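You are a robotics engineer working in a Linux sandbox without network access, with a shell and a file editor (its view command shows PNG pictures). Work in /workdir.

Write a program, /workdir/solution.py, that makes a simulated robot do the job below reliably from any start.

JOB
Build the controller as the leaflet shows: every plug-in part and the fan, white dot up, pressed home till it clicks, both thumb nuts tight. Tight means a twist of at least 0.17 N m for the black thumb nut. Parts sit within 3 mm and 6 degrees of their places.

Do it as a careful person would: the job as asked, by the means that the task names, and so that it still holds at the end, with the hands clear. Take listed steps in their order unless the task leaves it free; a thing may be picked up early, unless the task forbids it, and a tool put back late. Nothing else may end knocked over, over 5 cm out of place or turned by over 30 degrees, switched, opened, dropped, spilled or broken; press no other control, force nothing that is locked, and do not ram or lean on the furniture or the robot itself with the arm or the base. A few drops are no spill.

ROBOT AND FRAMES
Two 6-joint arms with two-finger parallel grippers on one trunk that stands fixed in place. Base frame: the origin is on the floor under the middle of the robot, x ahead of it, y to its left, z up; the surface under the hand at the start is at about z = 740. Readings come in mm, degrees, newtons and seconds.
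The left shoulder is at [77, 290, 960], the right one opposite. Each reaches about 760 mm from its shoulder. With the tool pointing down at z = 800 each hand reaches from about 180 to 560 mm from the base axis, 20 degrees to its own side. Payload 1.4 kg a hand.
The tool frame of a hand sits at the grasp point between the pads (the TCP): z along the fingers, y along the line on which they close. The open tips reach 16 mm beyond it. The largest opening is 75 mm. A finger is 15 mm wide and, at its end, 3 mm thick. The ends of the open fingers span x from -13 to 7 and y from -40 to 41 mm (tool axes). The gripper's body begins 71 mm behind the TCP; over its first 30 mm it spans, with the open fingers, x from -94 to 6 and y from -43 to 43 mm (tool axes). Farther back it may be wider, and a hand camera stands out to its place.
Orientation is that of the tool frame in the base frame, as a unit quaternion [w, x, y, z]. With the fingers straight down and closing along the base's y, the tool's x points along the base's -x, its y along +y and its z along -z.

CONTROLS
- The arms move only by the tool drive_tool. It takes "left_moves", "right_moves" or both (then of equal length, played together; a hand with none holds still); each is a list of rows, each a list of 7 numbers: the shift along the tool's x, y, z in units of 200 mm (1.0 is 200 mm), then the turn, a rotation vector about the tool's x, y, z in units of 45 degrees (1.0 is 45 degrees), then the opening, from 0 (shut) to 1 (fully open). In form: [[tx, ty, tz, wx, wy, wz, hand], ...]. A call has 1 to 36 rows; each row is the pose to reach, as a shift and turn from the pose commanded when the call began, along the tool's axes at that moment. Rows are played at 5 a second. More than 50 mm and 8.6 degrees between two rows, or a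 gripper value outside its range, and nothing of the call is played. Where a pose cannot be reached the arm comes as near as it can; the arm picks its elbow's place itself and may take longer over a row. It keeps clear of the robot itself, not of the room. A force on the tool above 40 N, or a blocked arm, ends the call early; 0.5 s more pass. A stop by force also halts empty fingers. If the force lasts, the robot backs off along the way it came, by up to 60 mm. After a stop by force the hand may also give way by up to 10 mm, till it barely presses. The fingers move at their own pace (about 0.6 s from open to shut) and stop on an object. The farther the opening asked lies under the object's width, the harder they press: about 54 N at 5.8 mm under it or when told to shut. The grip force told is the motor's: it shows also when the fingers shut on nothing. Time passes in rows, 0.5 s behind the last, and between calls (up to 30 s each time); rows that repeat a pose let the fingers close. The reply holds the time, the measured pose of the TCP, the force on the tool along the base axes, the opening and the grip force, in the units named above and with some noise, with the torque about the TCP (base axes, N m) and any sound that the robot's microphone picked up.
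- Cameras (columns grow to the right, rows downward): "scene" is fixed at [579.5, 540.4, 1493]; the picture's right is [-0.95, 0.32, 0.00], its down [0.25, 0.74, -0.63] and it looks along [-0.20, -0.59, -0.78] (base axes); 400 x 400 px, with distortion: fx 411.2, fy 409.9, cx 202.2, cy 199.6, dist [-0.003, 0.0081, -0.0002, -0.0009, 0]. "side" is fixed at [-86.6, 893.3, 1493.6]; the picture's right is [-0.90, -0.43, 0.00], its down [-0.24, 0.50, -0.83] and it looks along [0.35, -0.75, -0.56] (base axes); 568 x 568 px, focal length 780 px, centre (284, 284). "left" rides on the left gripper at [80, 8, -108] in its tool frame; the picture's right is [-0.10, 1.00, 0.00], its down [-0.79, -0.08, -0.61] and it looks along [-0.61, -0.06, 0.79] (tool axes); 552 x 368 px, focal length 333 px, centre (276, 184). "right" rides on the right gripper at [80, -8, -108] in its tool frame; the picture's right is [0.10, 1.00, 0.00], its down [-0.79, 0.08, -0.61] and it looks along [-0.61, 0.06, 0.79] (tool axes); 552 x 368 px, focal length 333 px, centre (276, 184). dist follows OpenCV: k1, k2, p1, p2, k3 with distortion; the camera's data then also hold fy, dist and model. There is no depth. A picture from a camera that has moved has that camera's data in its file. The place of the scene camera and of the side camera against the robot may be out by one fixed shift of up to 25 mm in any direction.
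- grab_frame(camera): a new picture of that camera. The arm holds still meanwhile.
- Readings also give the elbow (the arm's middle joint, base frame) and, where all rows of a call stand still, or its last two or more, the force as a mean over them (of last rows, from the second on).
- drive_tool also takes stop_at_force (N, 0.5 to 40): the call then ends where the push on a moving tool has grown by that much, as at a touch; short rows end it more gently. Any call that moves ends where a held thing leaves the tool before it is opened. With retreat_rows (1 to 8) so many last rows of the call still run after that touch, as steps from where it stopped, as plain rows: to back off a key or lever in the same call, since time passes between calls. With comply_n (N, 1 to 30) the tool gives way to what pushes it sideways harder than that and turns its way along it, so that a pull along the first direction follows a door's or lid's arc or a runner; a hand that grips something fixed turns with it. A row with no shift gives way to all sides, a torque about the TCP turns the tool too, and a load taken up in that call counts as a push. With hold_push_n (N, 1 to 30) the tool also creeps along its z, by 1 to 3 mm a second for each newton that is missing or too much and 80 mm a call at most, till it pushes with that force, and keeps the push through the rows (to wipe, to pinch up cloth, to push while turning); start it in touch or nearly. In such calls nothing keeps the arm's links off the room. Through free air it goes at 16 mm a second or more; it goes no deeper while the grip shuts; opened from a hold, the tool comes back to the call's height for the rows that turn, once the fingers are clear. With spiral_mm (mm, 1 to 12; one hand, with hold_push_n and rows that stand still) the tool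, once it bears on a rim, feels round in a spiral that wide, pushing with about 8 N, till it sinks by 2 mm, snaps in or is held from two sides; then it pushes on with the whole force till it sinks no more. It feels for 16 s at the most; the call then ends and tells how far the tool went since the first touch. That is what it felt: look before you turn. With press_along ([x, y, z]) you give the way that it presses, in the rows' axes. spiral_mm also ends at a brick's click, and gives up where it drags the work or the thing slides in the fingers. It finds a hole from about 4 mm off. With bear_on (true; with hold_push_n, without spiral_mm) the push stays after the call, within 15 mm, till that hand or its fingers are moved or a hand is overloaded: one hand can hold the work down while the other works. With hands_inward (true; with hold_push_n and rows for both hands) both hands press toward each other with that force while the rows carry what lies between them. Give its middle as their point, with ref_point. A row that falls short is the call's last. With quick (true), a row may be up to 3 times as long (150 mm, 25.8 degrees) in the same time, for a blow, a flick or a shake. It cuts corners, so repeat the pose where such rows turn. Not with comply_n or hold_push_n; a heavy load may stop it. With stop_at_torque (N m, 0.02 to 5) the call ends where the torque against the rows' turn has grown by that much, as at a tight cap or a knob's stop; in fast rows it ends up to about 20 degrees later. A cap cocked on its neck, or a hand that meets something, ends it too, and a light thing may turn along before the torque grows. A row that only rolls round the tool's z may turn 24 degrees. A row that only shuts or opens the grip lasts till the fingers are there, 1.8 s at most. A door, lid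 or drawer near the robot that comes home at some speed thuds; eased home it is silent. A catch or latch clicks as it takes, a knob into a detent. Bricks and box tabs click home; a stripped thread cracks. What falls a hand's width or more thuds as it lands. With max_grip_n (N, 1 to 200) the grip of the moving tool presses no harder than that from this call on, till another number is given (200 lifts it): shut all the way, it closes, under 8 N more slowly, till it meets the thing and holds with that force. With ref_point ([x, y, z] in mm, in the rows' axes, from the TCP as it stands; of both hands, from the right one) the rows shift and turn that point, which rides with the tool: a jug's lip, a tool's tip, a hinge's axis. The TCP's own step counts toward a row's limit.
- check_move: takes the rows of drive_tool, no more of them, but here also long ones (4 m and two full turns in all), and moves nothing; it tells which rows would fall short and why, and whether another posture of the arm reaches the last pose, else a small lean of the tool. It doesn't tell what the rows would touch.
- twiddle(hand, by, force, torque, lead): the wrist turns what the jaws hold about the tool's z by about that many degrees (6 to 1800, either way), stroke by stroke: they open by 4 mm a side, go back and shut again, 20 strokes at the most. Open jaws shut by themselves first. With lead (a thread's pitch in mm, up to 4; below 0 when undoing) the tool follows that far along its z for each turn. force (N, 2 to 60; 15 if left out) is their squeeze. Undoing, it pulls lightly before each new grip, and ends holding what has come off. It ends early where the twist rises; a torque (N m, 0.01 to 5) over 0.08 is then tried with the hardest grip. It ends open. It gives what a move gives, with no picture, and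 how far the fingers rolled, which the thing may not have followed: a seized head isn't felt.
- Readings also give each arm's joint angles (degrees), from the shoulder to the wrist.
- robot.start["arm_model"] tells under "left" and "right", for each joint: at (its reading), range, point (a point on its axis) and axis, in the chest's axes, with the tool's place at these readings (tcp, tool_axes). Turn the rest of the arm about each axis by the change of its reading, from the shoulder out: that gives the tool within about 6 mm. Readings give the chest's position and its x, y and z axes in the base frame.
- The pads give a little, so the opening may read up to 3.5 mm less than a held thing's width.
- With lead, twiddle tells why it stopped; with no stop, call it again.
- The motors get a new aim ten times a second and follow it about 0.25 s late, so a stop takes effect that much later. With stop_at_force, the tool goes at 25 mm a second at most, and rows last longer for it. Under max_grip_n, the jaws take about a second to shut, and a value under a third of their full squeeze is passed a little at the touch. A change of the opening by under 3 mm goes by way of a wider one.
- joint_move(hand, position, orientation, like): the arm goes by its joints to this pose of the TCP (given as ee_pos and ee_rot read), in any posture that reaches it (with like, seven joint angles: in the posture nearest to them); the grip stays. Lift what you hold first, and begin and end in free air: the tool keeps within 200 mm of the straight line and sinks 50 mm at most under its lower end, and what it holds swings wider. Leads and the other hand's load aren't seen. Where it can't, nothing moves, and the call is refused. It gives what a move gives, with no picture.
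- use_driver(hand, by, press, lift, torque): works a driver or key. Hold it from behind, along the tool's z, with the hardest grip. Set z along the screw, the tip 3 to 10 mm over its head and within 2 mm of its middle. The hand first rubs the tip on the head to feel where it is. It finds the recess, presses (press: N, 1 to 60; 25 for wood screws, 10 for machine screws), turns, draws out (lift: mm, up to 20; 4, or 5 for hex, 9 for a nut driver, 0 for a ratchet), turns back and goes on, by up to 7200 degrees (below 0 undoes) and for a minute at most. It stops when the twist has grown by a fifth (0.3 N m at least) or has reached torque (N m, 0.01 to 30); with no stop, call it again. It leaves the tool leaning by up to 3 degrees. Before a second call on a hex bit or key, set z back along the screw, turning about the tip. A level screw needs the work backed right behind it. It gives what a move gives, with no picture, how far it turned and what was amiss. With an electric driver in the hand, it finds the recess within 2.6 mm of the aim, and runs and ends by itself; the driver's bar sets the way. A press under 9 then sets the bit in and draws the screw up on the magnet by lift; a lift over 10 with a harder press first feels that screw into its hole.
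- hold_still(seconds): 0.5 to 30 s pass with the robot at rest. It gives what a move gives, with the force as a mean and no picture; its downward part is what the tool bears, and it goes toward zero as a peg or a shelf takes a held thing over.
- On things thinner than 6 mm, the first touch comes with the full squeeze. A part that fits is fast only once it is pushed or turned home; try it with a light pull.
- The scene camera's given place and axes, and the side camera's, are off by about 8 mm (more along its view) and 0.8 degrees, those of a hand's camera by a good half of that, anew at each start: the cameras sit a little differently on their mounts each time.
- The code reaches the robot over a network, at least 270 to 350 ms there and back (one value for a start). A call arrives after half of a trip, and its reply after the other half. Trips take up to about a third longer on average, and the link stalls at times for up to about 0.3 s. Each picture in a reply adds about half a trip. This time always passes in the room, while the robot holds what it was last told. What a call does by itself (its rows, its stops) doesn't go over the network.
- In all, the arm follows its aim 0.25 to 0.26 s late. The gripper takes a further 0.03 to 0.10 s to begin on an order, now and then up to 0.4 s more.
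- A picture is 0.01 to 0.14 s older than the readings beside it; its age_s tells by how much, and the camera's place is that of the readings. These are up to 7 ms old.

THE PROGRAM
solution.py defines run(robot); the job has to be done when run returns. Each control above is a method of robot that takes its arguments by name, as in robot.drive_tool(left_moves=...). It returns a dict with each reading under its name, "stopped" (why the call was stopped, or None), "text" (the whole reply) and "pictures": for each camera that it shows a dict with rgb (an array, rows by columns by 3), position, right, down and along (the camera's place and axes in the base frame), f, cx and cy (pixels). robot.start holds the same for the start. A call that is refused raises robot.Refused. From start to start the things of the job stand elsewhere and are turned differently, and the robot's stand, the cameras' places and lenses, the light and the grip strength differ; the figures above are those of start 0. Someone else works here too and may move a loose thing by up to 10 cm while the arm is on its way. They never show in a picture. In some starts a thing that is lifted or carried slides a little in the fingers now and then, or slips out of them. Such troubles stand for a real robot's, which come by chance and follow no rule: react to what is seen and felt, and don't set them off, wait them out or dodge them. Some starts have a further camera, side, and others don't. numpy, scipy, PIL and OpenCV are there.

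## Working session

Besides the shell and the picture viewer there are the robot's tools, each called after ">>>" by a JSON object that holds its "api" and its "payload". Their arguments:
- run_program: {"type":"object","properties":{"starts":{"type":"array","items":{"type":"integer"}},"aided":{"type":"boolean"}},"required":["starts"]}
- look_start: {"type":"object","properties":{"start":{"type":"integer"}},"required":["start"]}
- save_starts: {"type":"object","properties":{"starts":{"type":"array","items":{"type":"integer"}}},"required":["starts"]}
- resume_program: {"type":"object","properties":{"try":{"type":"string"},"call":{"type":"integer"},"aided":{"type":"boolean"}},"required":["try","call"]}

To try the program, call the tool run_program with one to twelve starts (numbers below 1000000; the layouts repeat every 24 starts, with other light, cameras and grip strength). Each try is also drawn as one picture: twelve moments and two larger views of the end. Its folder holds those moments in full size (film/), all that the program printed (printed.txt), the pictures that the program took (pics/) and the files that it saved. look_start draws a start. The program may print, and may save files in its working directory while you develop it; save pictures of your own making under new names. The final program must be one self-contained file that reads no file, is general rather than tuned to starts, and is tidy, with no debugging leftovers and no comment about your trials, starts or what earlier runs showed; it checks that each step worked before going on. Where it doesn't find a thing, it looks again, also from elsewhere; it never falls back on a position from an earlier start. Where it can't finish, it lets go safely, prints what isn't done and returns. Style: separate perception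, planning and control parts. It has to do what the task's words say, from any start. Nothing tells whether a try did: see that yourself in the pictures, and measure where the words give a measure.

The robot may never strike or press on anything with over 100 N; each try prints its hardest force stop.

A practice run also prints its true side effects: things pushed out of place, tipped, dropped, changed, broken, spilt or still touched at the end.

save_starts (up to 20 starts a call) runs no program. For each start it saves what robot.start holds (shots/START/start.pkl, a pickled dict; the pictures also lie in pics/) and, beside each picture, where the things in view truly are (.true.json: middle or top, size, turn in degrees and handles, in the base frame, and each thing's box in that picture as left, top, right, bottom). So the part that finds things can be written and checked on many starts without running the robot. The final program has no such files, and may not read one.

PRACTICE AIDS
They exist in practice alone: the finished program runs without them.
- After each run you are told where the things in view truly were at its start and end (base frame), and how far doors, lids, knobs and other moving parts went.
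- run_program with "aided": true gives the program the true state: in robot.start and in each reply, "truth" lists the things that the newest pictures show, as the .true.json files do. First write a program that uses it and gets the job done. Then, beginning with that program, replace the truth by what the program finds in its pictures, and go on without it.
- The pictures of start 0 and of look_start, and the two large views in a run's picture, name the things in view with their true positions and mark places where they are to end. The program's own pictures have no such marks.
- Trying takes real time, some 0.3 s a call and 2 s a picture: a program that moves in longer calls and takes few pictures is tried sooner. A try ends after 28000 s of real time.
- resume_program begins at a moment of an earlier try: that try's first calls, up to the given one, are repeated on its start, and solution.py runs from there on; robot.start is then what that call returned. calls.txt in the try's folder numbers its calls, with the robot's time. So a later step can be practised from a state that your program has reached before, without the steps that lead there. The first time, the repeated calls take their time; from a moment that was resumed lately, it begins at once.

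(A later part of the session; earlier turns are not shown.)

```bash
cd /workdir/dev/src; cat 60_planning*
```

```text
# ======================================================================================================================
# Planning
# ======================================================================================================================

HOVER = 40.0
FINGER_PLAY = 4.0
# Hands on their way keep above this, for things that may have been put down unseen.
LOW_AIR = Shape([box(500, 0, 700, 1200, TABLE_TOP, TABLE_TOP + 30, OTHER)])


class Step:
    """A thing is to sit at `seat` in its parent's frame. It meets the posts or its socket when it is `rim` above that.

    If it seems to be more than `play` too high, it has caught on something, such as the shoulder of a post."""

    def __init__(self, name, parent, seat, play=4.0):
        self.kind, self.parent, self.seat, self.play = KINDS[name], parent, shift(*seat), play
        self.on_posts, self.screwed = parent == 'base', name == 'nut'
        self.rim = POST_TOP - seat[2] - self.kind.shape.low[2] if self.on_posts else SOCKET_HEIGHT - seat[2]

    def goal(self, world):
        return world.one(self.parent).pose @ self.seat

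    def is_met(self, world, thing):
        """Whether the thing is seen in its place. The more often it has been put there, the more the pictures may be off."""
        off, corners = inv(self.goal(world)) @ thing.pose, thing.shape.corners
        rise = np.abs(apply(off, corners) - corners)[:, 2].max()
        return np.linalg.norm(off[:2, 3]) < 2.8 and rise < self.play + 0.5 * max(len(thing.failures) - 1, 0)


BOARD_LEVEL = STANDOFF + BOARD_THICKNESS
BRIDGE_LEVEL = BOARD_LEVEL + SPACER_LENGTH + BRIDGE_THICKNESS
LEAFLET = [Step('board', 'base', (0, 0, BOARD_LEVEL)),
           *[Step(name, 'board', (x, y, 1)) for name, x, y in SOCKETS],
           *[Step('spacer', 'base', (x, y, BOARD_LEVEL)) for x, y in POSTS],
           Step('bridge', 'base', (0, POSTS[0][1], BRIDGE_LEVEL), play=2.2),
           *[Step('nut', 'base', (x, y, BRIDGE_LEVEL)) for x, y in POSTS],
           Step('fan', 'bridge', (0, 0, 1))]


def clearance(shape, poses, obstacles, enough=15.0):
    """How far a shape at each of the poses stays from the table and the obstacles, as far as that is under `enough`."""
    corners, backward = apply_each(poses, shape.corners), np.linalg.inv(poses)
    least = np.minimum(corners[..., 2].min(1) - TABLE_TOP, enough)
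    for other, T in obstacles:
        near = shape.distance(apply_each(backward, apply(T, [other.middle])))[:, 0] < other.radius + enough
        near &= least > -5
        if near.any():
            points = apply(T, other.points)
            least[near] = np.minimum(least[near], other.distance(apply(inv(T), corners[near])).min(1))
            for solid, own in zip(shape.solids, np.split(corners[near], shape.first_corner[1:], 1)):
                inside = ((points > own.min((0, 1)) - enough) & (points < own.max((0, 1)) + enough)).all(1)
                if inside.any():
                    planes = (np.array(solid.planes) * [1, 1, 1, -1] @ backward[near]).astype(np.float32)
                    gaps = planes[..., :3] @ points[inside].T.astype(np.float32) + planes[..., 3:]
                    least[near] = np.minimum(least[near], gaps.max(1).min(1))
    return least


def raised(tools, height):
    """Tool poses drawn back upward, in the plane of the fingers."""
    closing = tools[..., :3, 1]
    above = tools.copy()
    above[..., :3, 3] += unit(UP - closing * closing[..., 2:]) * height
    return above


class Grasps:
    """The ways to pinch a kind of thing: the tool's `poses` in the thing's frame, the `widths`, and how poor each is.

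    Grasps with the same rotation form a group, for which its leader stands in rough reckonings."""

    def __init__(self, kind):
        found = []
        for axes, x, y, length, width, bottom, top in kind.holds:
            middle, size = np.array([x, y, (bottom + top) / 2]), np.array([length, width, top - bottom])
            for axis, sign in itertools.product(axes, (1, -1) if len(kind.symmetries) == 1 else (1,)):
                found += [(T, width, flaw + 0.7 * (axis == kind.weak_axis))
                          for T, width, flaw in self.round_block(kind.shape, middle, size, sign * np.eye(3)['xy'.index(axis)])]
        self.poses, self.widths, self.flaws = (np.array(column) for column in zip(*sorted(found, key=lambda grasp: grasp[2])))
        rotations = np.round(self.poses[:, :3, :3].reshape(-1, 9) * 100).astype(int)
        _, self.leaders, self.groups = np.unique(rotations, axis=0, return_index=True, return_inverse=True)

    @staticmethod
    def round_block(shape, middle, size, closing):
        width, face_size = abs(closing @ size), size * (1 - np.abs(closing))
        cells = (np.arange(24) + 0.5) / 24 - 0.5
        face = middle + np.array([[u, u, v] for u in cells for v in cells]) * face_size
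        cell_area = face_size[:2].sum() * face_size[2] / len(face)
        poses, flaws = [], []
        for pitch in range(-180, 180, 5):
            R = np.array([np.cross(closing, -UP), closing, -UP]).T @ ry(pitch)
            x, _, z = (face @ R).T
            for depth, aside in itertools.product((4.5, 7, 10, 14), (0, -3, 3)):
                behind = z.min() + depth - z
                across = x - x[behind > 0].mean() - aside
                padded = (behind > 1) & (across < 5.5) & (across > -3.5 - 0.85 * behind)
                if padded.sum() * cell_area > 7:
                    poses.append(pose(R, R @ [x[behind > 0].mean() + aside, middle @ closing, z.min() + depth - 16]))
                    lever = np.linalg.norm((face[padded].mean(0) - middle)[:2])
                    flaws.append(3 / np.sqrt(padded.sum() * cell_area / 4) + 0.015 * lever ** 2 + 0.01 * aside ** 2)
        fingers = hand_shape(width + 0.6)

        def free(tools):
            return np.minimum(fingers.distance(apply_each(np.linalg.inv(tools), shape.points)).min(1),
                              shape.distance(apply_each(tools, fingers.corners)).min(1)) > 0.2

        flaws = flaws + 0.4 * ~free(np.array(poses) @ shift(z=3))
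        return [(T, width, flaw) for T, flaw, ok in zip(poses, flaws, free(np.array(poses))) if ok]


grasps_of = functools.lru_cache(None)(Grasps)


@functools.lru_cache(64)
def above_ground(kind, up):
    """Which grasps, under each symmetry, come from above when `up` (in the thing's frame) points upward."""
    grasps, up = grasps_of(kind), np.array(up)
    ups = np.einsum('j,sgjk->sgk', up, (kind.symmetries[:, None] @ grasps.poses)[..., :3, :])
    lowest = (ups[..., :3] @ hand_shape(16).corners.T).min(-1) + ups[..., 3] - (kind.shape.corners @ up).min()
    return (ups[..., 2] < -0.4) & (np.abs(ups[..., 1]) < 0.75), lowest > 0.5


class Stop:
    """A pose at which a thing is taken up or set down, with the cost of doing so by each hand with each grasp.

    The costs are rough until it is checked. If the thing truly lies `askew` to the pose, the fingers need more `play`."""

    def __init__(self, world, thing, T, rise=HOVER, askew=0.0):
        self.world, self.thing, self.pose, self.rise, self.checked = world, thing, T, rise, False
        self.grasps, self.askew, self.play = grasps_of(thing.kind), askew, FINGER_PLAY + round(askew / 8)
        self.upright = T[2, 2] > (0 if thing.kind.large else 0.997) and not askew
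        self.usable, clear = above_ground(thing.kind, tuple(T[2, :3].round(3)))
        rough = self.posture_costs(self.tools(self.grasps.leaders))[..., self.grasps.groups.ravel()]
        self.costs = np.where(self.usable & clear, rough, np.inf)

    def tools(self, which=slice(None)):
        return (self.pose @ self.thing.kind.symmetries)[:, None] @ self.grasps.poses[which]

    def posture_costs(self, tools):
        strains = [np.maximum(strain(arm.joints_for(tools)), strain(arm.joints_for(raised(tools, self.rise)))) for arm in self.world.arms.values()]
        return (1.5 * np.array(strains) + 2 * (1 + tools[..., 2, 2])).astype(np.float32)

    def check(self):
        """Reckons each grasp, with the cost of coming close to the things around, and of being like one that has failed."""
        tools, obstacles = self.tools(), self.world.obstacles([self.thing])
        self.costs[:], self.checked = np.inf, True
        self.costs[:, self.usable] = self.posture_costs(tools[self.usable])
        for width in np.unique(self.grasps.widths):
            which = np.isfinite(self.costs).any(0) & (self.grasps.widths == width)
            if which.any():
                room = clearance(hand_shape(width, self.play), tools[which], obstacles, 8)
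                self.costs[:, which] += np.where(room > -2.5, 3 * np.exp(-room / 1.5), np.inf)
        for hand, tool in self.thing.failures:
            alike = (tools[..., :3, :3] * tool[:3, :3]).sum((-1, -2)) > 1 + 2 * np.cos(20 * RAD)
            self.costs[HANDS.index(hand)] += 1.5 * (alike & (np.linalg.norm(tools[..., :3, 3] - tool[:3, 3], axis=-1) < 30))
        return self

    def best(self):
        return self.costs.min(1)

    def turn(self, k, grasp):
        """The thing's own symmetry under which this hand has this grasp best."""
        return self.thing.kind.symmetries[self.costs[k, :, grasp].argmin()]


class Transfer:
    """One carry: the tool takes the thing at thing.pose @ approach and brings it to target @ leave @ grasp.

    `take` and `leave` are the thing's own symmetries under which the grasp is meant."""

    def __init__(self, start, end, k, grasp, final):
        self.thing, self.hand, self.final, self.target = start.thing, HANDS[k], final, end.pose
        self.grasp, self.width = start.grasps.poses[grasp], start.grasps.widths[grasp]
        self.opening, self.widest = self.width + 2 * start.play, self.width + (2 if final else 3.5) + start.askew / 4
        self.take, self.leave = start.turn(k, grasp), end.turn(k, grasp)
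        self.approach = inv(self.thing.pose) @ start.pose @ self.take @ self.grasp


class Planner:
    REGRASP_COST = 3.0

    def __init__(self, world):
        self.world = world

    def transfer(self, thing, step):
        """The first carry on the cheapest way to the step's goal, which may lead over free spots; None if there is no way.

        The last carry sets out from an upright thing, so that its tilt in the fingers is known."""
        end = Stop(self.world, thing, step.goal(self.world), step.rim + 18).check()
        flaws, start = end.grasps.flaws.astype(np.float32), self.start(thing)
        finishing = end.best() + flaws + (self.screwing_costs(end) if step.screwed else 0)
        direct = start.best() + flaws + finishing + (0 if start.upright else np.inf)
        if direct.min() > self.REGRASP_COST + 2.5:
            askew = [] if thing.kind.large else list(itertools.product((0, 16, -16, 30, -30), repeat=2))[1:]
            starts = [start] + [self.start(thing, roll, yaw) for roll, yaw in askew]
            taking = np.array([start.best() + start.askew / 6 for start in starts])
            cost, stop, k, grasp = self.detour(self.way_stations(thing), taking.min(0) + flaws, finishing, flaws)
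            if cost < direct.min():
                return Transfer(starts[taking[:, k, grasp].argmin()], stop, k, grasp, False)
        return Transfer(start, end, *np.unravel_index(direct.argmin(), direct.shape), True) if np.isfinite(direct.min()) else None

    def start(self, thing, roll=0, yaw=0):
        """The thing as a hand takes it to lie that comes askew by these angles; the pads will turn it into line.

        One that rests roughly on a side is taken to lie flat on it, for setting it down anew would not make it flatter."""
        frames = (thing.pose @ thing.kind.symmetries)[:, :3, :3]
        side = max([*frames[:, :, 0], *-frames[:, :, 0], *frames[:, :, 1], *-frames[:, :, 1], -frames[0, :, 2]], key=lambda normal: normal[2])
        R = rot(roll * unit(thing.middle * [1, 1, 0]) + yaw * UP) @ (turn_onto(side, UP) if angle_between(side, UP) < 20 else np.eye(3))
        return Stop(self.world, thing, about(R, thing.middle) @ thing.pose, askew=np.linalg.norm(rotvec(R))).check()

    @staticmethod
    def screwing_costs(end):
        """A nut is best held straight and by its middle, and by the hand that can turn it farthest."""
        poses, roll = end.grasps.poses, np.isfinite(end.costs).mean(1)
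        lean = np.arccos(np.clip(-poses[:, 2, 2], -1, 1)) / RAD
        centred = np.linalg.norm(poses[:, :2, 3] + 11 * poses[:, :2, 2], axis=1) < 2
        return np.where(centred & (lean < 21) & (roll > 0.2), 12 * (0.63 - roll) + np.sqrt(lean) / 2, np.inf)

    def detour(self, stops, taking, finishing, flaws):
        """The cheapest way over one to four of the stops: its cost, and the stop, hand and grasp of its first carry."""
        costs = np.array([stop.best() for stop in stops], np.float32).reshape((-1,) + taking.shape)
        as_last = np.array([0 if stop.upright else np.inf for stop in stops], np.float32)
        while stops:
            onward, rests = [finishing], []
            for penalty in (as_last, 0, 0, 0):
                rests.append((costs + (flaws + onward[-1])).min((1, 2)) + self.REGRASP_COST + penalty)
                onward.append((costs + rests[-1][:, None, None]).min(0))
            totals = [(taking + cost).min() for cost in onward[1:]]
            if not np.isfinite(min(totals)):
                break
            way, here = [], taking
            for level in range(int(np.argmin(totals)), -1, -1):
                k, grasp = np.unravel_index((here + onward[level + 1]).argmin(), here.shape)
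                index = (costs[:, k, grasp] + rests[level]).argmin()
                way.append((index, k, grasp))
                here = costs[index] + flaws
            unchecked = {index for index, _, _ in way if not stops[index].checked}
            if not unchecked:
                return (min(totals), stops[way[0][0]], *way[0][1:])
            for index in unchecked:
                costs[index] = stops[index].check().best()
        return np.inf, None, None, None

    def way_stations(self, thing):
        """Ways to set a thing down for a new grip: upright, and also on its side or its head if it lies so or worse."""
        kind = thing.kind
        yaws = np.arange(0, 360 / len(kind.symmetries), 30)
        turns = [rz(yaw) for yaw in yaws]
        if thing.pose[2, 2] < 0.7:
            sides = [rx(90)] if len(kind.symmetries) > 2 else [rx(90), rx(-90) if len(kind.symmetries) == 1 else ry(90)]
            turns += [rz(yaw) @ side for side in sides for yaw in range(0, 360, 45)]
        if thing.pose[2, 2] < -0.7:
            turns += [rz(yaw) @ rx(180) for yaw in yaws]
        return [Stop(self.world, thing, resting(thing.shape, R, *spot)) for spot in self.free_spots(thing) for R in turns]

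    def free_spots(self, thing, count=8):
        """Spots (x, y, ground) in easy reach, some way apart, with room around them."""
        world, radius = self.world, thing.shape.radius
        grid = np.array(list(itertools.product(range(330, 570, 10), range(-400, 401, 10))))
        spots = np.c_[grid, world.ground(grid)]
        room = np.where(np.abs(world.inside_mat(spots)) > 0.8 * radius + 4, radius + 40, 0)
        for shape, T in world.obstacles([thing]) + world.rests:
            for solid in shape.solids:
                corners = apply(T, solid.corners)
                if corners[:, 2].max() > TABLE_TOP + MAT_THICKNESS + 2:
                    outline = cv2.convexHull(corners[:, :2].astype(np.float32))
                    room = np.minimum(room, [-cv2.pointPolygonTest(outline, spot, True) for spot in grid.tolist()])
        far = np.sort([np.linalg.norm(grid - SHOULDER[hand][:2], axis=1) for hand in HANDS], 0)
        merit = np.where(room > radius + 8, room - 0.06 * np.maximum(far[1] - 480, 0) - 0.2 * np.maximum(far[0] - 450, 0), -np.inf)
        chosen = []
        while len(chosen) < count and np.isfinite(merit.max()):
            chosen.append(spots[merit.argmax()])
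            merit[np.linalg.norm(spots - chosen[-1], axis=1) < 80] = -np.inf
        return chosen

    def viewpoint(self, target, distance, earlier, prefer):
        """A hand and tool pose that show the target above the fingertips, from another side than the `earlier` cameras."""
        world, choices = self.world, []
        obstacles = world.obstacles()
        turns = np.array([pose(rz(yaw) @ rx(roll) @ ry(pitch) @ DOWN)
                          for yaw in range(-180, 180, 20) for pitch in range(-50, 31, 10) for roll in (-20, 0, 20)])
        for hand in HANDS:
            arm = world.arms[hand]
            ray = arm.eye[:3, :3] @ unit([0, -0.27, 1])
            tools = turns.copy()
            tools[:, :3, 3] = target - turns[:, :3, :3] @ (arm.eye[:3, 3] + distance * ray)
            sight = turns[:, :3, :3] @ ray
            cost = strain(arm.joints_for(tools)) + ((np.arccos(-sight[:, 2]) / RAD - 28) / 22) ** 2 + 0.5 * (hand != prefer)
            for camera in earlier:
                cost += 2 * np.exp(-(np.arccos(np.clip(sight @ unit(target - camera[:3, 3]), -1, 1)) / RAD / 28) ** 2)
            some = [k for k in np.argsort(cost)[:40] if np.isfinite(cost[k])]
            if some:
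                room = clearance(hand_shape(FULL_OPENING / 2, FULL_OPENING / 4), tools[some], obstacles + [(LOW_AIR, np.eye(4))], 25)
                line = target - sight[some, None] * np.arange(20, distance, 4)[:, None]
                hidden = np.min([np.full(len(some), 9.0)] + [shape.distance(apply(inv(T), line)).min(1) for shape, T in obstacles], 0) < 5
                choices += [(cost[k] + 1.5 * h + 3 * (r < 24), hand, tools[k]) for k, r, h in zip(some, room, hidden) if r > 12]
        return min(choices, key=lambda choice: choice[0])[1:] if choices else (None, None)

    def suits(self, hand, thing, T, width, room=-3.5):
        """Whether the hand can bring the thing to T as it holds it now."""
        tools = (T @ inv(thing.grip))[None]
        clear = clearance(hand_shape(round(width), FINGER_PLAY), tools, self.world.obstacles(), 8)[0] > room
        return clear and np.isfinite(strain(self.world.arms[hand].joints_for(tools))[0])

    def landing(self, hand, thing, T, tool, width):
        """The pose nearest to T at which the hand can set the thing down as it holds it now; at worst it is turned like `tool`."""
        middle, ground = apply(T, thing.shape.middle), apply(T, thing.shape.corners)[:, 2].min()
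        poses = [resting(thing.shape, blend(T, tool @ thing.grip, share)[:3, :3], *middle[:2], ground) for share in np.linspace(0, 1, 5)]
        return next((P for P in poses if self.suits(hand, thing, P, width, -0.5)), poses[-1])

    def roll_range(self, hand, thing, T):
        """The widest span of turns about its axis through which the hand can take the thing at T: (lowest, highest)."""
        yaws = np.arange(-360, 360, 5.0)
        tools = np.array([T @ pose(rz(yaw)) @ inv(thing.grip) for yaw in yaws])
        usable = np.isfinite(strain(self.world.arms[hand].joints_for(tools)))
        usable &= clearance(hand_shape(25, FINGER_PLAY), tools, self.world.fixtures, 20) > 15
        spans = [span for span in np.split(np.arange(len(yaws)), np.flatnonzero(np.diff(usable)) + 1) if usable[span[0]]]
        span = max(spans, key=len, default=[0])
        return yaws[span[0]] + 5, yaws[span[-1]] - 5

    def route(self, hand, start, end, opening):
        """Postures from start to end, close enough together for the robot, that arch over whatever is in the way."""
        arm, load, obstacles = self.world.arms[hand], self.world.load_of(hand), self.world.obstacles() + [(LOW_AIR, np.eye(4))]
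        best = None
        for lean, fold in ((0, 0), (4, 0), (8, 0), (13, 0), (19, 4), (26, 10), (34, 20)):
            def posture(share):
                joints = start + share * (end - start)
                arch = np.sin(np.pi * share) ** 0.6 if 0 < share < 1 else 0.0
                joints = joints + arch * np.array([0, -lean, fold, lean - fold, 0, 0])
                return np.clip(joints, np.minimum(JOINT_LOW, np.minimum(start, end)), np.maximum(JOINT_HIGH, np.maximum(start, end)))
            fine = np.array([posture(share) for share in np.linspace(0, 1, 61)])
            tools = np.array([arm.true_pose(joints) for joints in fine])
            room = clearance(hand_shape(round(opening), 3), tools, obstacles, 25)
            if load:
                room = np.minimum(room, clearance(load.shape, tools @ load.grip, obstacles, 25))
            from_start, to_end = (np.linalg.norm(tools[:, :3, 3] - tools[k, :3, 3], axis=1) for k in (0, -1))
            wanted = np.minimum(22, np.minimum(room[0] - 2 + 0.2 * from_start, room[-1] - 2 + 0.2 * to_end))
            lack = (wanted - room).max()
            if best is None or lack < best[0]:
                best = lack, fine, tools
            if lack <= 0:
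                break
        _, fine, tools = best
        steps = [twist(inv(a) @ b) for a, b in zip(tools, tools[1:])]
        progress = np.cumsum([0] + [max(np.linalg.norm(s[:3]) / 38, np.linalg.norm(s[3:]) / 7.5, 1e-6) for s in steps])
        marks = np.linspace(0, progress[-1], int(progress[-1]) + 2)[1:]
        return np.array([np.interp(marks, progress, column) for column in fine.T]).T
```

```bash
cd /workdir/dev/src; cat 70_control* 80_job*
```

```text
# ======================================================================================================================
# Control
# ======================================================================================================================

class Mishap(Exception):
    """Something went wrong that a new attempt may mend."""


class Defeat(Exception):
    """The job cannot go on."""


class Link:
    """Passes calls to the robot, keeps its latest readings and counts the clicks that it has heard."""

    def __init__(self, robot):
        self.robot, self.reply, self.clicks = robot, robot.start, 0

    def call(self, name, **arguments):
        try:
            self.reply = getattr(self.robot, name)(**arguments)
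        except self.robot.Refused as refusal:
            raise Mishap(f'the robot refused a call: {refusal}') from refusal
        self.clicks += bool(re.search(r'heard:.*(snap|click)', self.reply['text']))
        return self.reply


class Hand:
    """Moves one hand to true poses, by way of its arm's model. `aim` is the pose that the robot was last told."""

    def __init__(self, link, world, name):
        self.link, self.world, self.name, self.arm = link, world, name, world.arms[name]
        self.opening, self.aim = FULL_OPENING, self.reading
        self.reported_mount = camera_mount(name)

    @property
    def reading(self):
        return pose(from_quaternion(self.link.reply[self.name + '_ee_rot']), self.link.reply[self.name + '_ee_pos'])

    @property
    def joints(self):
        return joints_for(self.name, self.reading)

    @property
    def pose(self):
        return self.arm.true_pose(self.joints)

    @property
    def width(self):
        return float(self.link.reply[self.name + '_grip_width'])

    @property
    def give(self):
        """How far the arm bends upward, unseen by its readings, under the force with which it presses."""
        return max(self.link.reply[self.name + '_wrist_force'][2], 0) / ARM_STIFFNESS

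    @property
    def torque(self):
        """How hard the load resists being turned clockwise, as seen from above."""
        return float(self.link.reply[self.name + '_ft_torque'][2])

    def reading_at(self, T):
        """What the robot reads when the tool is truly at T."""
        joints = self.arm.joints_for(T)
        return tool_pose(self.name, joints) if joints.any() else self.reading @ inv(self.pose) @ T

    def play(self, aims, **options):
        """Drives through poses as the robot reads them; True if nothing stopped it."""
        aims = [T for A, B in zip([self.aim, *aims], aims) for T in steps_to(A, B, 48, 8.4)]
        for first in range(0, len(aims), 36):
            some, backward = aims[first:first + 36], inv(self.aim)
            rows = [[*(twist(backward @ T) / ([200] * 3 + [45] * 3)).tolist(), self.opening / FULL_OPENING] for T in some]
            reply = self.link.call('drive_tool', **{self.name + '_moves': rows}, **options)
            on_track = not reply['stopped'] and 'hold_push_n' not in options and 'out of reach' not in reply['text']
            self.aim = some[-1] if on_track else self.reading
            if self.world.load_of(self.name) and self.opening == 0 and self.width < 1.5:
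                raise Mishap('a thing has slipped out of the fingers')
            if reply['stopped']:
                return False
        return True

    def set_opening(self, opening, **options):
        self.opening = float(np.clip(opening, 0, FULL_OPENING))
        self.play([self.aim], **options)

    def line(self, T, step=25.0):
        """Moves straight to T; the aim keeps its present lead over the soft arm."""
        lead = inv(self.reading) @ self.aim
        return self.play([self.reading_at(P) @ lead for P in steps_to(self.pose, T, step, 6)])

    def miss(self, T):
        """How far the tool is from T, in mm; a degree counts as 1.5 mm."""
        return np.linalg.norm(twist(inv(self.pose) @ T) * [1, 1, 1, 1.5, 1.5, 1.5])

    def settle(self, T, tolerance=0.8, rounds=2):
        """Trims the aim till the soft arm has truly come to T. Returns by how much it misses."""
        for _ in range(rounds):
            miss = self.miss(T)
            gain = min(1, 12 / miss) if miss > 4 else 0.55
            if miss < tolerance or not self.play([self.aim @ untwist(gain * twist(inv(self.reading) @ self.reading_at(T)))]):
                break
        return self.miss(T)

    def move(self, T, tolerance, step=25.0):
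        """Moves straight to a pose in free air. Returns by how much it misses."""
        return self.settle(T, tolerance, 3) if self.line(T, step) else self.miss(T)

    def follow(self, postures):
        return self.play([tool_pose(self.name, joints) for joints in postures])

    def relax(self):
        """In free air, a reading far from the aim means that the robot has been told another pose than was thought."""
        lag = twist(inv(self.aim) @ self.reading)
        if np.linalg.norm(lag[:3]) > 4 or np.linalg.norm(lag[3:]) > 1:
            self.aim = self.reading

    def picture(self, data=None):
        picture = Picture(data or self.link.robot.grab_frame(camera=self.name)['pictures'][self.name])
        picture.hand, picture.opening = self.name, self.width
        picture.joints = joints_for(self.name, picture.camera @ inv(self.reported_mount))
        return picture

    def push(self, force, moves=(np.eye(4),) * 5, **options):
        """Creeps downward till the tool pushes with that force, while it makes small moves (given in the room's frame)."""
        here = self.pose
        backward = inv(self.reading_at(here))
        along = unit((backward @ self.reading_at(shift(z=-5) @ here))[:3, 3])
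        aims = [self.aim @ backward @ self.reading_at(move @ here) for move in moves]
        if self.play(aims, hold_push_n=force, press_along=along.tolist(), **options) and 'spiral_mm' not in options:
            self.aim = aims[-1] @ shift(*along * ((inv(aims[-1]) @ self.reading)[:3, 3] @ along + 2))
        return self.link.reply




# ======================================================================================================================
# The job
# ======================================================================================================================

class Job:
    ATTEMPTS = 12

    def __init__(self, robot):
        self.arms = Arms(robot)
        self.world, self.scout, self.fitter = self.arms.world, Scout(self.arms), Fitter(self.arms)
        self.open_steps = list(LEAFLET)

    def prepare(self):
        for hand in self.arms.hands.values():
            self.arms.calibrate(hand)
        self.persist(self.scout.survey)

    def build(self):
        while self.open_steps:
            self.persist(functools.partial(self.attempt, self.open_steps[0]))
            self.open_steps.pop(0)

    def persist(self, action):
        """Repeats an action till it tells that it has worked, and makes good after each mishap."""
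        trouble = 'a thing did not come to sit in its place'
        for _ in range(self.ATTEMPTS):
            try:
                if action():
                    return
            except Mishap as mishap:
                trouble = str(mishap)
                print(f'Trying again: {trouble}.')
                self.recover()
        raise Defeat(trouble)

    def attempt(self, step):
        """Carries a thing one stage toward its place; True once it is seen or felt to sit there."""
        world, thing = self.world, self.scout.fetch(step.kind, step.goal(self.world)[:2, 3])
        if step.on_posts and not step.screwed and step.is_met(world, thing):
            world.build_in(thing, world.one(step.parent), step.seat)
            return True
        transfer = self.arms.planner.transfer(thing, step)
        if transfer is None:
            thing.failures.append((HANDS[0], np.eye(4)))
            raise Mishap(f'there is no way to take the {step.kind.name}')
        self.fitter.pick(transfer)
        if not transfer.final:
            self.fitter.set_down(transfer.target @ transfer.leave, transfer.target @ transfer.leave @ transfer.grasp)
            return False
        turn = self.fitter.mount(step, transfer.leave)
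        if step.on_posts and not step.screwed:
            if not thing.confirmed:
                self.scout.confirm(thing, 230)
            if thing.misses > 1 or not step.is_met(world, thing):
                return False
        world.build_in(thing, world.one(step.parent), step.seat @ turn)
        return True

    def recover(self):
        """Empties the hands, and finds what has been dropped or shifted."""
        for _ in range(3):
            try:
                lost = self.fitter.recover()
                if lost:
                    self.scout.search(lost)
                if self.world.assembly() and all(thing.misses for thing in self.world.assembly()):
                    self.scout.update(self.world.assembly()[-1])
                return
            except Mishap as mishap:
                print(f'While making good: {mishap}.')
        raise Defeat('the hands could not be freed')

    def wind_up(self):
        """Leaves both hands empty and clear of the work."""
        for action in (self.fitter.put_down_here, *[functools.partial(self.arms.park, hand) for hand in self.arms.hands.values()]):
            try:
                action()
            except Mishap as mishap:
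                print(f'While clearing the hands: {mishap}.')


def run(robot):
    job = Job(robot)
    try:
        job.prepare()
        job.build()
    except (Defeat, Mishap) as reason:
        print(f'Stopped, because {reason}.')
    job.wind_up()
    print('Not done: ' + ', '.join(step.kind.name for step in job.open_steps) if job.open_steps else 'The controller is built.')
```

```bash
cd /workdir/dev/src; cat 75_arms*
```

```text
class Arms:
    """Moves the hands through free air, one at a time, and takes their pictures."""

    def __init__(self, robot):
        self.link, self.world = Link(robot), World()
        self.planner = Planner(self.world)
        self.hands = {name: Hand(self.link, self.world, name) for name in HANDS}
        self.busy = HANDS[0]

    def calibrate(self, hand):
        """Finds how the camera sits on the hand."""
        eye, support = locate_camera(Picture(self.link.robot.start['pictures'][hand.name]), hand.name, hand.width)
        if support < 0.5:
            self.park(hand)
            eye, support = max((eye, support), locate_camera(hand.picture(), hand.name, hand.width), key=lambda found: found[1])
        hand.arm.eye = eye

    def go(self, hand, T, opening=None):
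        end = hand.arm.joints_for(T)
        if not end.any():
            raise Mishap('a pose is out of reach')
        hand.opening = hand.opening if opening is None else opening
        hand.relax()
        if not hand.follow(self.planner.route(hand.name, joints_for(hand.name, hand.aim), end, max(hand.opening, hand.width))):
            raise Mishap('a hand was stopped on its way')
        hand.relax()

    def reach(self, hand, T, opening=None):
        """Goes to a pose from which straight moves are to follow."""
        self.go(hand, T, opening)
        if hand.miss(T) > 30:
            raise Mishap('a hand did not get where it was sent')

    def park(self, hand):
        side = SIDE[hand.name]
        T = pose(rz(50 * side) @ DOWN, (230, 480 * side, 960))
        if hand.miss(T) > 60:
            self.go(hand, T)

    def use(self, name):
        """That hand, once the other one is out of its way."""
        self.park(self.hands[HANDS[1 - HANDS.index(name)]])
        self.busy = name
        return self.hands[name]

    def look(self, hand):
        picture = hand.picture()
        self.world.observe(picture)
        return picture


class Scout:
    """Takes the cameras to where things are to be seen."""

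    # Poses of the left hand that show its half of the table: x, y, z, pitch, yaw.
    TOURS = (((220, 230, 970, 5, 5), (300, 200, 990, 0, 45), (470, 320, 960, -27, 0), (460, 240, 950, -10, 30), (450, 160, 950, -7, 20),
              (270, 80, 950, 15, 20)),
             ((250, 400, 930, 5, 40), (400, 400, 930, -10, 40), (520, 330, 930, -25, -20), (510, 140, 930, -20, -30),
              (380, 250, 920, 0, -40), (370, 60, 920, 0, -50), (260, 170, 930, 15, -30)))

    def __init__(self, arms):
        self.arms, self.world, self.finder = arms, arms.world, Finder(arms.world)

    def tour(self, stops):
        pictures = []
        for name in sorted(HANDS, key=lambda name: name != self.arms.busy):
            hand, side = self.arms.use(name), SIDE[name]
            for x, y, z, pitch, yaw in stops:
                self.arms.go(hand, pose(rz(yaw * side) @ ry(pitch) @ DOWN, (x, y * side, z)), 0)
                pictures.append(self.arms.look(hand))
        return pictures

    def views(self, point, distance, count, earlier=()):
        """The earlier pictures of a place, and more of it from other sides."""
        pictures = list(earlier)
        for _ in range(count):
            name, tool = self.arms.planner.viewpoint(point, distance, [picture.camera for picture in pictures], self.arms.busy)
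            if name:
                hand = self.arms.use(name)
                self.arms.go(hand, tool, 0)
                pictures.append(self.arms.look(hand))
        return pictures

    def survey(self):
        """Looks over the whole table and enters all that is on it."""
        world, finder, pictures = self.world, self.finder, []
        for stops in self.TOURS:
            pictures += self.tour(stops)
            if finder.set_up(pictures):
                break
        else:
            raise Defeat('the base, the board, the bridge or the holders were not found')
        finder.find_fixtures(pictures)
        unclear = []
        for name in ('fan', 'nut', 'processor', 'driver', 'fuse', 'relay', 'terminal', 'spacer'):
            for sighting in finder.sightings(pictures, KINDS[name]):
                if sighting.clear and world.lacks(KINDS[name]):
                    finder.enter(Thing(KINDS[name], None), sighting)
                else:
                    unclear.append((KINDS[name], sighting.middle))
        for kind, point in unclear:
            if world.lacks(kind):
                self.examine(Thing(kind, None), point)
        return True

    def confirm(self, thing, distance):
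        """Whether a new picture, or a second one, shows the thing where it is thought to be."""
        thing.confirmed, pictures = False, []
        for _ in range(2):
            pictures = pictures if thing.confirmed else self.views(thing.middle, distance, 1, pictures)
        return thing.confirmed

    def examine(self, thing, point):
        """Looks closely at a place; True if the thing is there. Then the world holds its pose."""
        if thing.kind.large:
            return self.confirm(thing, 250)
        self.world.forget(thing)
        pictures = []
        for count in (2, 1):
            pictures = self.views(point, 190, count, pictures)
            best = self.finder.identify(pictures, thing.kind, point, True)
            if not best.clear and pictures:
                best = max([best, *self.finder.sightings(pictures, thing.kind)], key=lambda sighting: sighting.merit)
            if best.clear and np.linalg.norm(best.middle - point) < 25:
                self.finder.enter(thing, best, pictures[-1])
                return True
            if best.merit < 0.4:
                break
            point, pictures = best.middle, pictures if np.linalg.norm(best.middle - point) < 25 else pictures[-1:]
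        return False

    def search(self, thing):
        """Looks for a thing that is not where it was thought to be: round that place first, then everywhere."""
        for stops in [None] * (thing.pose is not None) + list(self.TOURS):
            if thing not in self.world.assembly():
                self.world.forget(thing)
            pictures = self.tour(stops) if stops else self.views(np.r_[thing.middle[:2], TABLE_TOP + 20], 300, 3)
            if thing.kind.large:
                if self.finder.relocate(pictures, thing) and self.examine(thing, thing.middle):
                    return True
            elif any(self.examine(thing, sighting.middle) for sighting in self.finder.sightings(pictures, thing.kind)[:3]
                     if sighting.merit > (0.3 if stops else 0.7)):
                return True
        return False

    def update(self, thing):
        return self.examine(thing, thing.middle) or self.search(thing)

    def fetch(self, kind, place):
        """A loose thing of that kind that has just been seen; above all one that is in the way at its place."""
        world = self.world
        for thing in [thing for thing in world.things if thing.misses > 1 and thing.kind.colour not in (None, WHITE) and thing.kind is not kind]:
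            self.update(thing)
        loose = [thing for thing in world.of_kind(kind.name) if not thing.built_in]
        thing = min(loose, key=lambda thing: (np.linalg.norm(thing.middle[:2] - place) > 25, len(thing.failures)), default=Thing(kind, None))
        if not (self.update(thing) if loose else self.search(thing)):
            raise Mishap(f'no {kind.name} was found')
        return thing


class Fitter:
    """Takes things up and puts them in place."""

    TIGHT = 0.3
    THREAD_PITCH, THREAD_START = 1.0, 6.0

    def __init__(self, arms):
        self.arms, self.world, self.planner, self.link = arms, arms.world, arms.planner, arms.link
        self.hand = self.thing = self.origin = self.width = None
        self.heading = 0.0

    def pick(self, transfer):
        hand, thing = self.arms.use(transfer.hand), transfer.thing
        self.hand, self.thing, self.width = hand, thing, transfer.width

        def tool():
            return thing.pose @ transfer.approach

        thing.failures.append((hand.name, tool()))
        self.arms.reach(hand, raised(tool(), HOVER), transfer.opening)
        self.arms.look(hand)
        if thing.misses:
            raise Mishap(f'the {thing.kind.name} is no longer there')
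        if hand.move(raised(tool(), 14), 1) > 6 or not hand.line(tool(), 8) or hand.miss(tool()) > 7 or hand.settle(tool()) > 5:
            raise Mishap(f'the hand did not get round the {thing.kind.name}')
        hand.set_opening(0)
        if hand.width > transfer.widest:
            hand.set_opening(hand.width + 2 * FINGER_PLAY)
            hand.move(raised(hand.pose, 3), 1)
            hand.set_opening(0)
        if not self.width - 4.5 < hand.width < transfer.widest:
            hand.set_opening(max(transfer.opening, hand.width + 2 * FINGER_PLAY))
            raise Mishap(f'the fingers missed the {thing.kind.name}')
        thing.failures.pop()
        self.origin, self.width = (thing.pose @ transfer.take, hand.pose), max(self.width, hand.width)
        self.world.take(thing, hand.name, inv(hand.pose) @ thing.pose @ transfer.take, inv(transfer.grasp))
        self.lift(hand)

    def lift(self, hand):
        """Raises a hand; over the posts, so far that its load is clear of them."""
        load, rise = self.world.load_of(hand.name), HOVER
        if load:
            corners = apply(inv(self.world.one('base').pose) @ hand.pose @ load.grip, load.shape.corners)
            if any((corners[:, :2].min(0) < post).all() and (corners[:, :2].max(0) > post).all() for post in POSTS):
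                rise = max(POST_TOP + 12 - corners[:, 2].min(), 5)
        hand.move(raised(hand.pose, rise), 6)

    def let_go(self, T):
        """Opens the hand without a jerk, and leaves the thing at T."""
        hand = self.hand
        hand.play([shift(z=0.3) @ hand.reading])
        self.world.put(self.thing, T, spread(1, 1, 1.5, 1, 1, 0.01 if self.thing.kind.round else 2))
        hand.set_opening(self.width + 2 * FINGER_PLAY + 4 * self.thing.kind.round)
        self.lift(hand)

    def tool_at(self, T, height):
        return shift(z=height) @ T @ inv(self.thing.grip)

    def height_over(self, T):
        return (self.hand.pose @ self.thing.grip)[2, 3] - T[2, 3]

    def offset_from(self, T):
        return np.linalg.norm((self.hand.pose @ self.thing.grip - T)[:2, 3])

    def draw_up(self, T, height):
        self.hand.move(shift(z=height - self.height_over(T)) @ self.hand.pose, 2.5, 8)

    def set_down(self, place, tool):
        """Sets the load down as nearly at the place as can be; `tool` is a pose there that the hand is known to reach."""
        hand = self.hand
        self.arms.reach(hand, self.tool_at(self.planner.landing(hand.name, self.thing, place, tool, self.width), 25))
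        self.arms.look(hand)
        T = self.planner.landing(hand.name, self.thing, place, tool, self.width)
        hand.line(self.tool_at(T, 4), 10)
        if hand.miss(self.tool_at(T, 4)) > 12:
            self.thing.failures.append((hand.name, self.tool_at(T, 0)))
            raise Mishap(f'the {self.thing.kind.name} could not be set down')
        hand.push(4, [np.eye(4)] * 7)
        self.let_go(hand.pose @ self.thing.grip)

    def put_down_here(self):
        """Lowers whatever is still held till it rests, and lets go."""
        if self.thing and self.thing.hand:
            for _ in range(4):
                self.hand.push(4, [np.eye(4)] * 20)
            self.let_go(self.hand.pose @ self.thing.grip)

    def align(self, place, height):
        """Brings the load over its place, which is looked at anew."""
        hand = self.hand
        for _ in range(3):
            hand.move(self.tool_at(place(), height), 1.5)
            self.arms.look(hand)
            if not self.planner.suits(hand.name, self.thing, place(), self.width):
                raise Mishap(f'the {self.thing.kind.name} sits badly in the fingers')
            if hand.miss(self.tool_at(place(), height)) < 2:
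                break
        if not any(thing.confirmed or not thing.misses for thing in self.world.assembly()):
            raise Mishap('the controller is no longer there')
        if hand.settle(self.tool_at(place(), height), 0.6) > 5:
            raise Mishap(f'the hand did not get to the place of the {self.thing.kind.name}')

    def plug_in(self, step, place):
        """Presses the load into its socket till it clicks."""
        hand, clicks = self.hand, self.link.clicks
        for spiral in (3, 4.5, 6):
            self.align(place, step.rim + 4)
            hand.push(25, spiral_mm=spiral)
            if self.link.clicks == clicks and self.height_over(place()) + hand.give < 3.5:
                hand.push(30, [np.eye(4)] * 10)
            if self.link.clicks > clicks:
                return
            self.draw_up(place(), step.rim + 5)
        raise Mishap(f'the {self.thing.kind.name} did not click home')

    def wiggle(self, centre, size, turning):
        """Presses the load down lightly while moving it to and fro across the centre, so that it finds and follows a post."""
        here, moves = self.hand.pose @ self.thing.grip, []
        offset, yaw = centre[:2, 3] - here[:2, 3], wrap(yaw_of(centre) - yaw_of(here))
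        for row in range(20):
            self.heading += 11
            share, swing = min(row / 3, 0.7), size * np.sin(np.pi * max(row - 1, 0) / 4.5)
            turn = turning * (share * yaw + 0.6 * swing * np.sin(2.3 * self.heading * RAD))
            moves.append(shift(*share * offset + swing * rz(self.heading)[:2, 0]) @ about(rz(turn), here[:3, 3]))
        self.hand.push(4, moves)

    def slip_on(self, step, place, bottom=0.0):
        """Lowers the load over the posts, down to `bottom`. Where it lands on them or beside them, it tries again a little aside."""
        turning = self.thing.kind.large
        for trial in range(14):
            radius, angle = 0.7 * np.sqrt(trial), 2.4 * trial
            aside = flat(radius * np.cos(angle), radius * np.sin(angle), 0, 0.6 * turning * radius * np.sin(1.7 * trial))
            self.align(lambda: place() @ aside, step.rim + 4)
            height, stuck, beside = step.rim, 0, False
            while height > bottom + step.play / 2 and stuck < (1 if height > step.rim - 3 else 6) and not beside:
                self.wiggle(place() @ aside, 1.6 + 0.4 * stuck, turning)
                height, before = self.height_over(place()), height
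                stuck, beside = stuck + 1 if height > before - 1 else 0, self.offset_from(place()) > 5
            if height < bottom + step.play + 1 and not beside:
                return
            self.draw_up(place(), step.rim + 5)
        raise Mishap(f'the {self.thing.kind.name} did not go onto the posts')

    def screw_down(self, low, high):
        """Turns a nut that sits on its thread, in strokes between the wrist's limits, till it is tight."""
        hand, grip, frame = self.hand, self.thing.grip, self.hand.pose @ self.thing.grip
        frame, angle, frictions = flat(*frame[:3, 3], yaw_of(frame) - high), high, []

        def tool(yaw, sink=0.0):
            return shift(z=-sink) @ frame @ pose(rz(yaw)) @ inv(grip)

        def turn_to(end, press=0.0, **options):
            nonlocal frame, angle
            yaws = np.linspace(angle, end, int((angle - end) / 8) + 2)[1:]
            free = hand.play([hand.reading_at(tool(yaw, press + (angle - yaw) / 360 * self.THREAD_PITCH)) for yaw in yaws], **options)
            if not free:
                end = low - 30 + (yaw_of(inv(frame) @ hand.pose @ grip) - low + 30) % 360
            frame, angle = shift(z=(end - angle) / 360 * self.THREAD_PITCH) @ frame, end
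            return free

        def make_room():
            nonlocal angle
            if angle < low + 8:
                hand.opening = self.width + 2 * FINGER_PLAY + 2
                hand.play([hand.reading_at(tool(yaw)) for yaw in (angle, *np.linspace(angle, high, int((high - angle) / 8) + 2))])
                hand.settle(tool(high), 1)
                hand.set_opening(0)
                angle = high

        for stroke in range(int(2.5 * 360 * self.THREAD_START / self.THREAD_PITCH / (high - low))):
            make_room()
            if turn_to(low, 1.5 * (stroke == 0), stop_at_torque=0.15):
                frictions.append(hand.torque)
                continue
            for _ in range(16):
                make_room()
                turn_to(angle - 5)
                hand.play([hand.aim] * 3)
                if hand.torque > self.TIGHT + max(np.median(frictions or [0.1]), 0):
                    return True
        return False

    def mount(self, step, turn):
        """Takes the load to its place, makes it fast there and lets go. Returns how it is turned in its seat."""
        hand, thing, tight = self.hand, self.thing, True
        if step.screwed:
            low, high = self.planner.roll_range(hand.name, thing, shift(z=step.rim + 10) @ step.goal(self.world))
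            if high - low < 50:
                raise Mishap('the wrist has no room to turn the nut')
            turn = pose(rz(high))

        def place():
            return step.goal(self.world) @ turn

        thing.failures.append((hand.name, self.tool_at(place(), 0)))
        self.arms.reach(hand, self.tool_at(place(), step.rim + 18))
        if step.screwed:
            self.slip_on(step, place, self.THREAD_START)
            tight = self.screw_down(low, high)
        elif step.on_posts:
            self.slip_on(step, place)
            hand.push(5)
        else:
            self.plug_in(step, place)
        self.let_go(place())
        self.arms.look(hand)
        if not tight:
            raise Defeat('a nut did not get tight')
        return turn

    def recover(self):
        """Ends a failed attempt with the hand empty and in free air. Returns the thing if it has slipped out."""
        hand, thing, lost = self.hand, self.thing, None
        if hand and thing.hand and hand.width < 1.5:
            thing.pose, lost = hand.pose @ thing.grip, thing
            self.world.forget(thing)
        for hand in self.arms.hands.values():
            if hand.pose[2, 3] < TABLE_TOP + 110 or self.world.load_of(hand.name):
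                self.lift(hand)
        if thing and thing.hand:
            self.set_down(*self.origin)
        return lost
```

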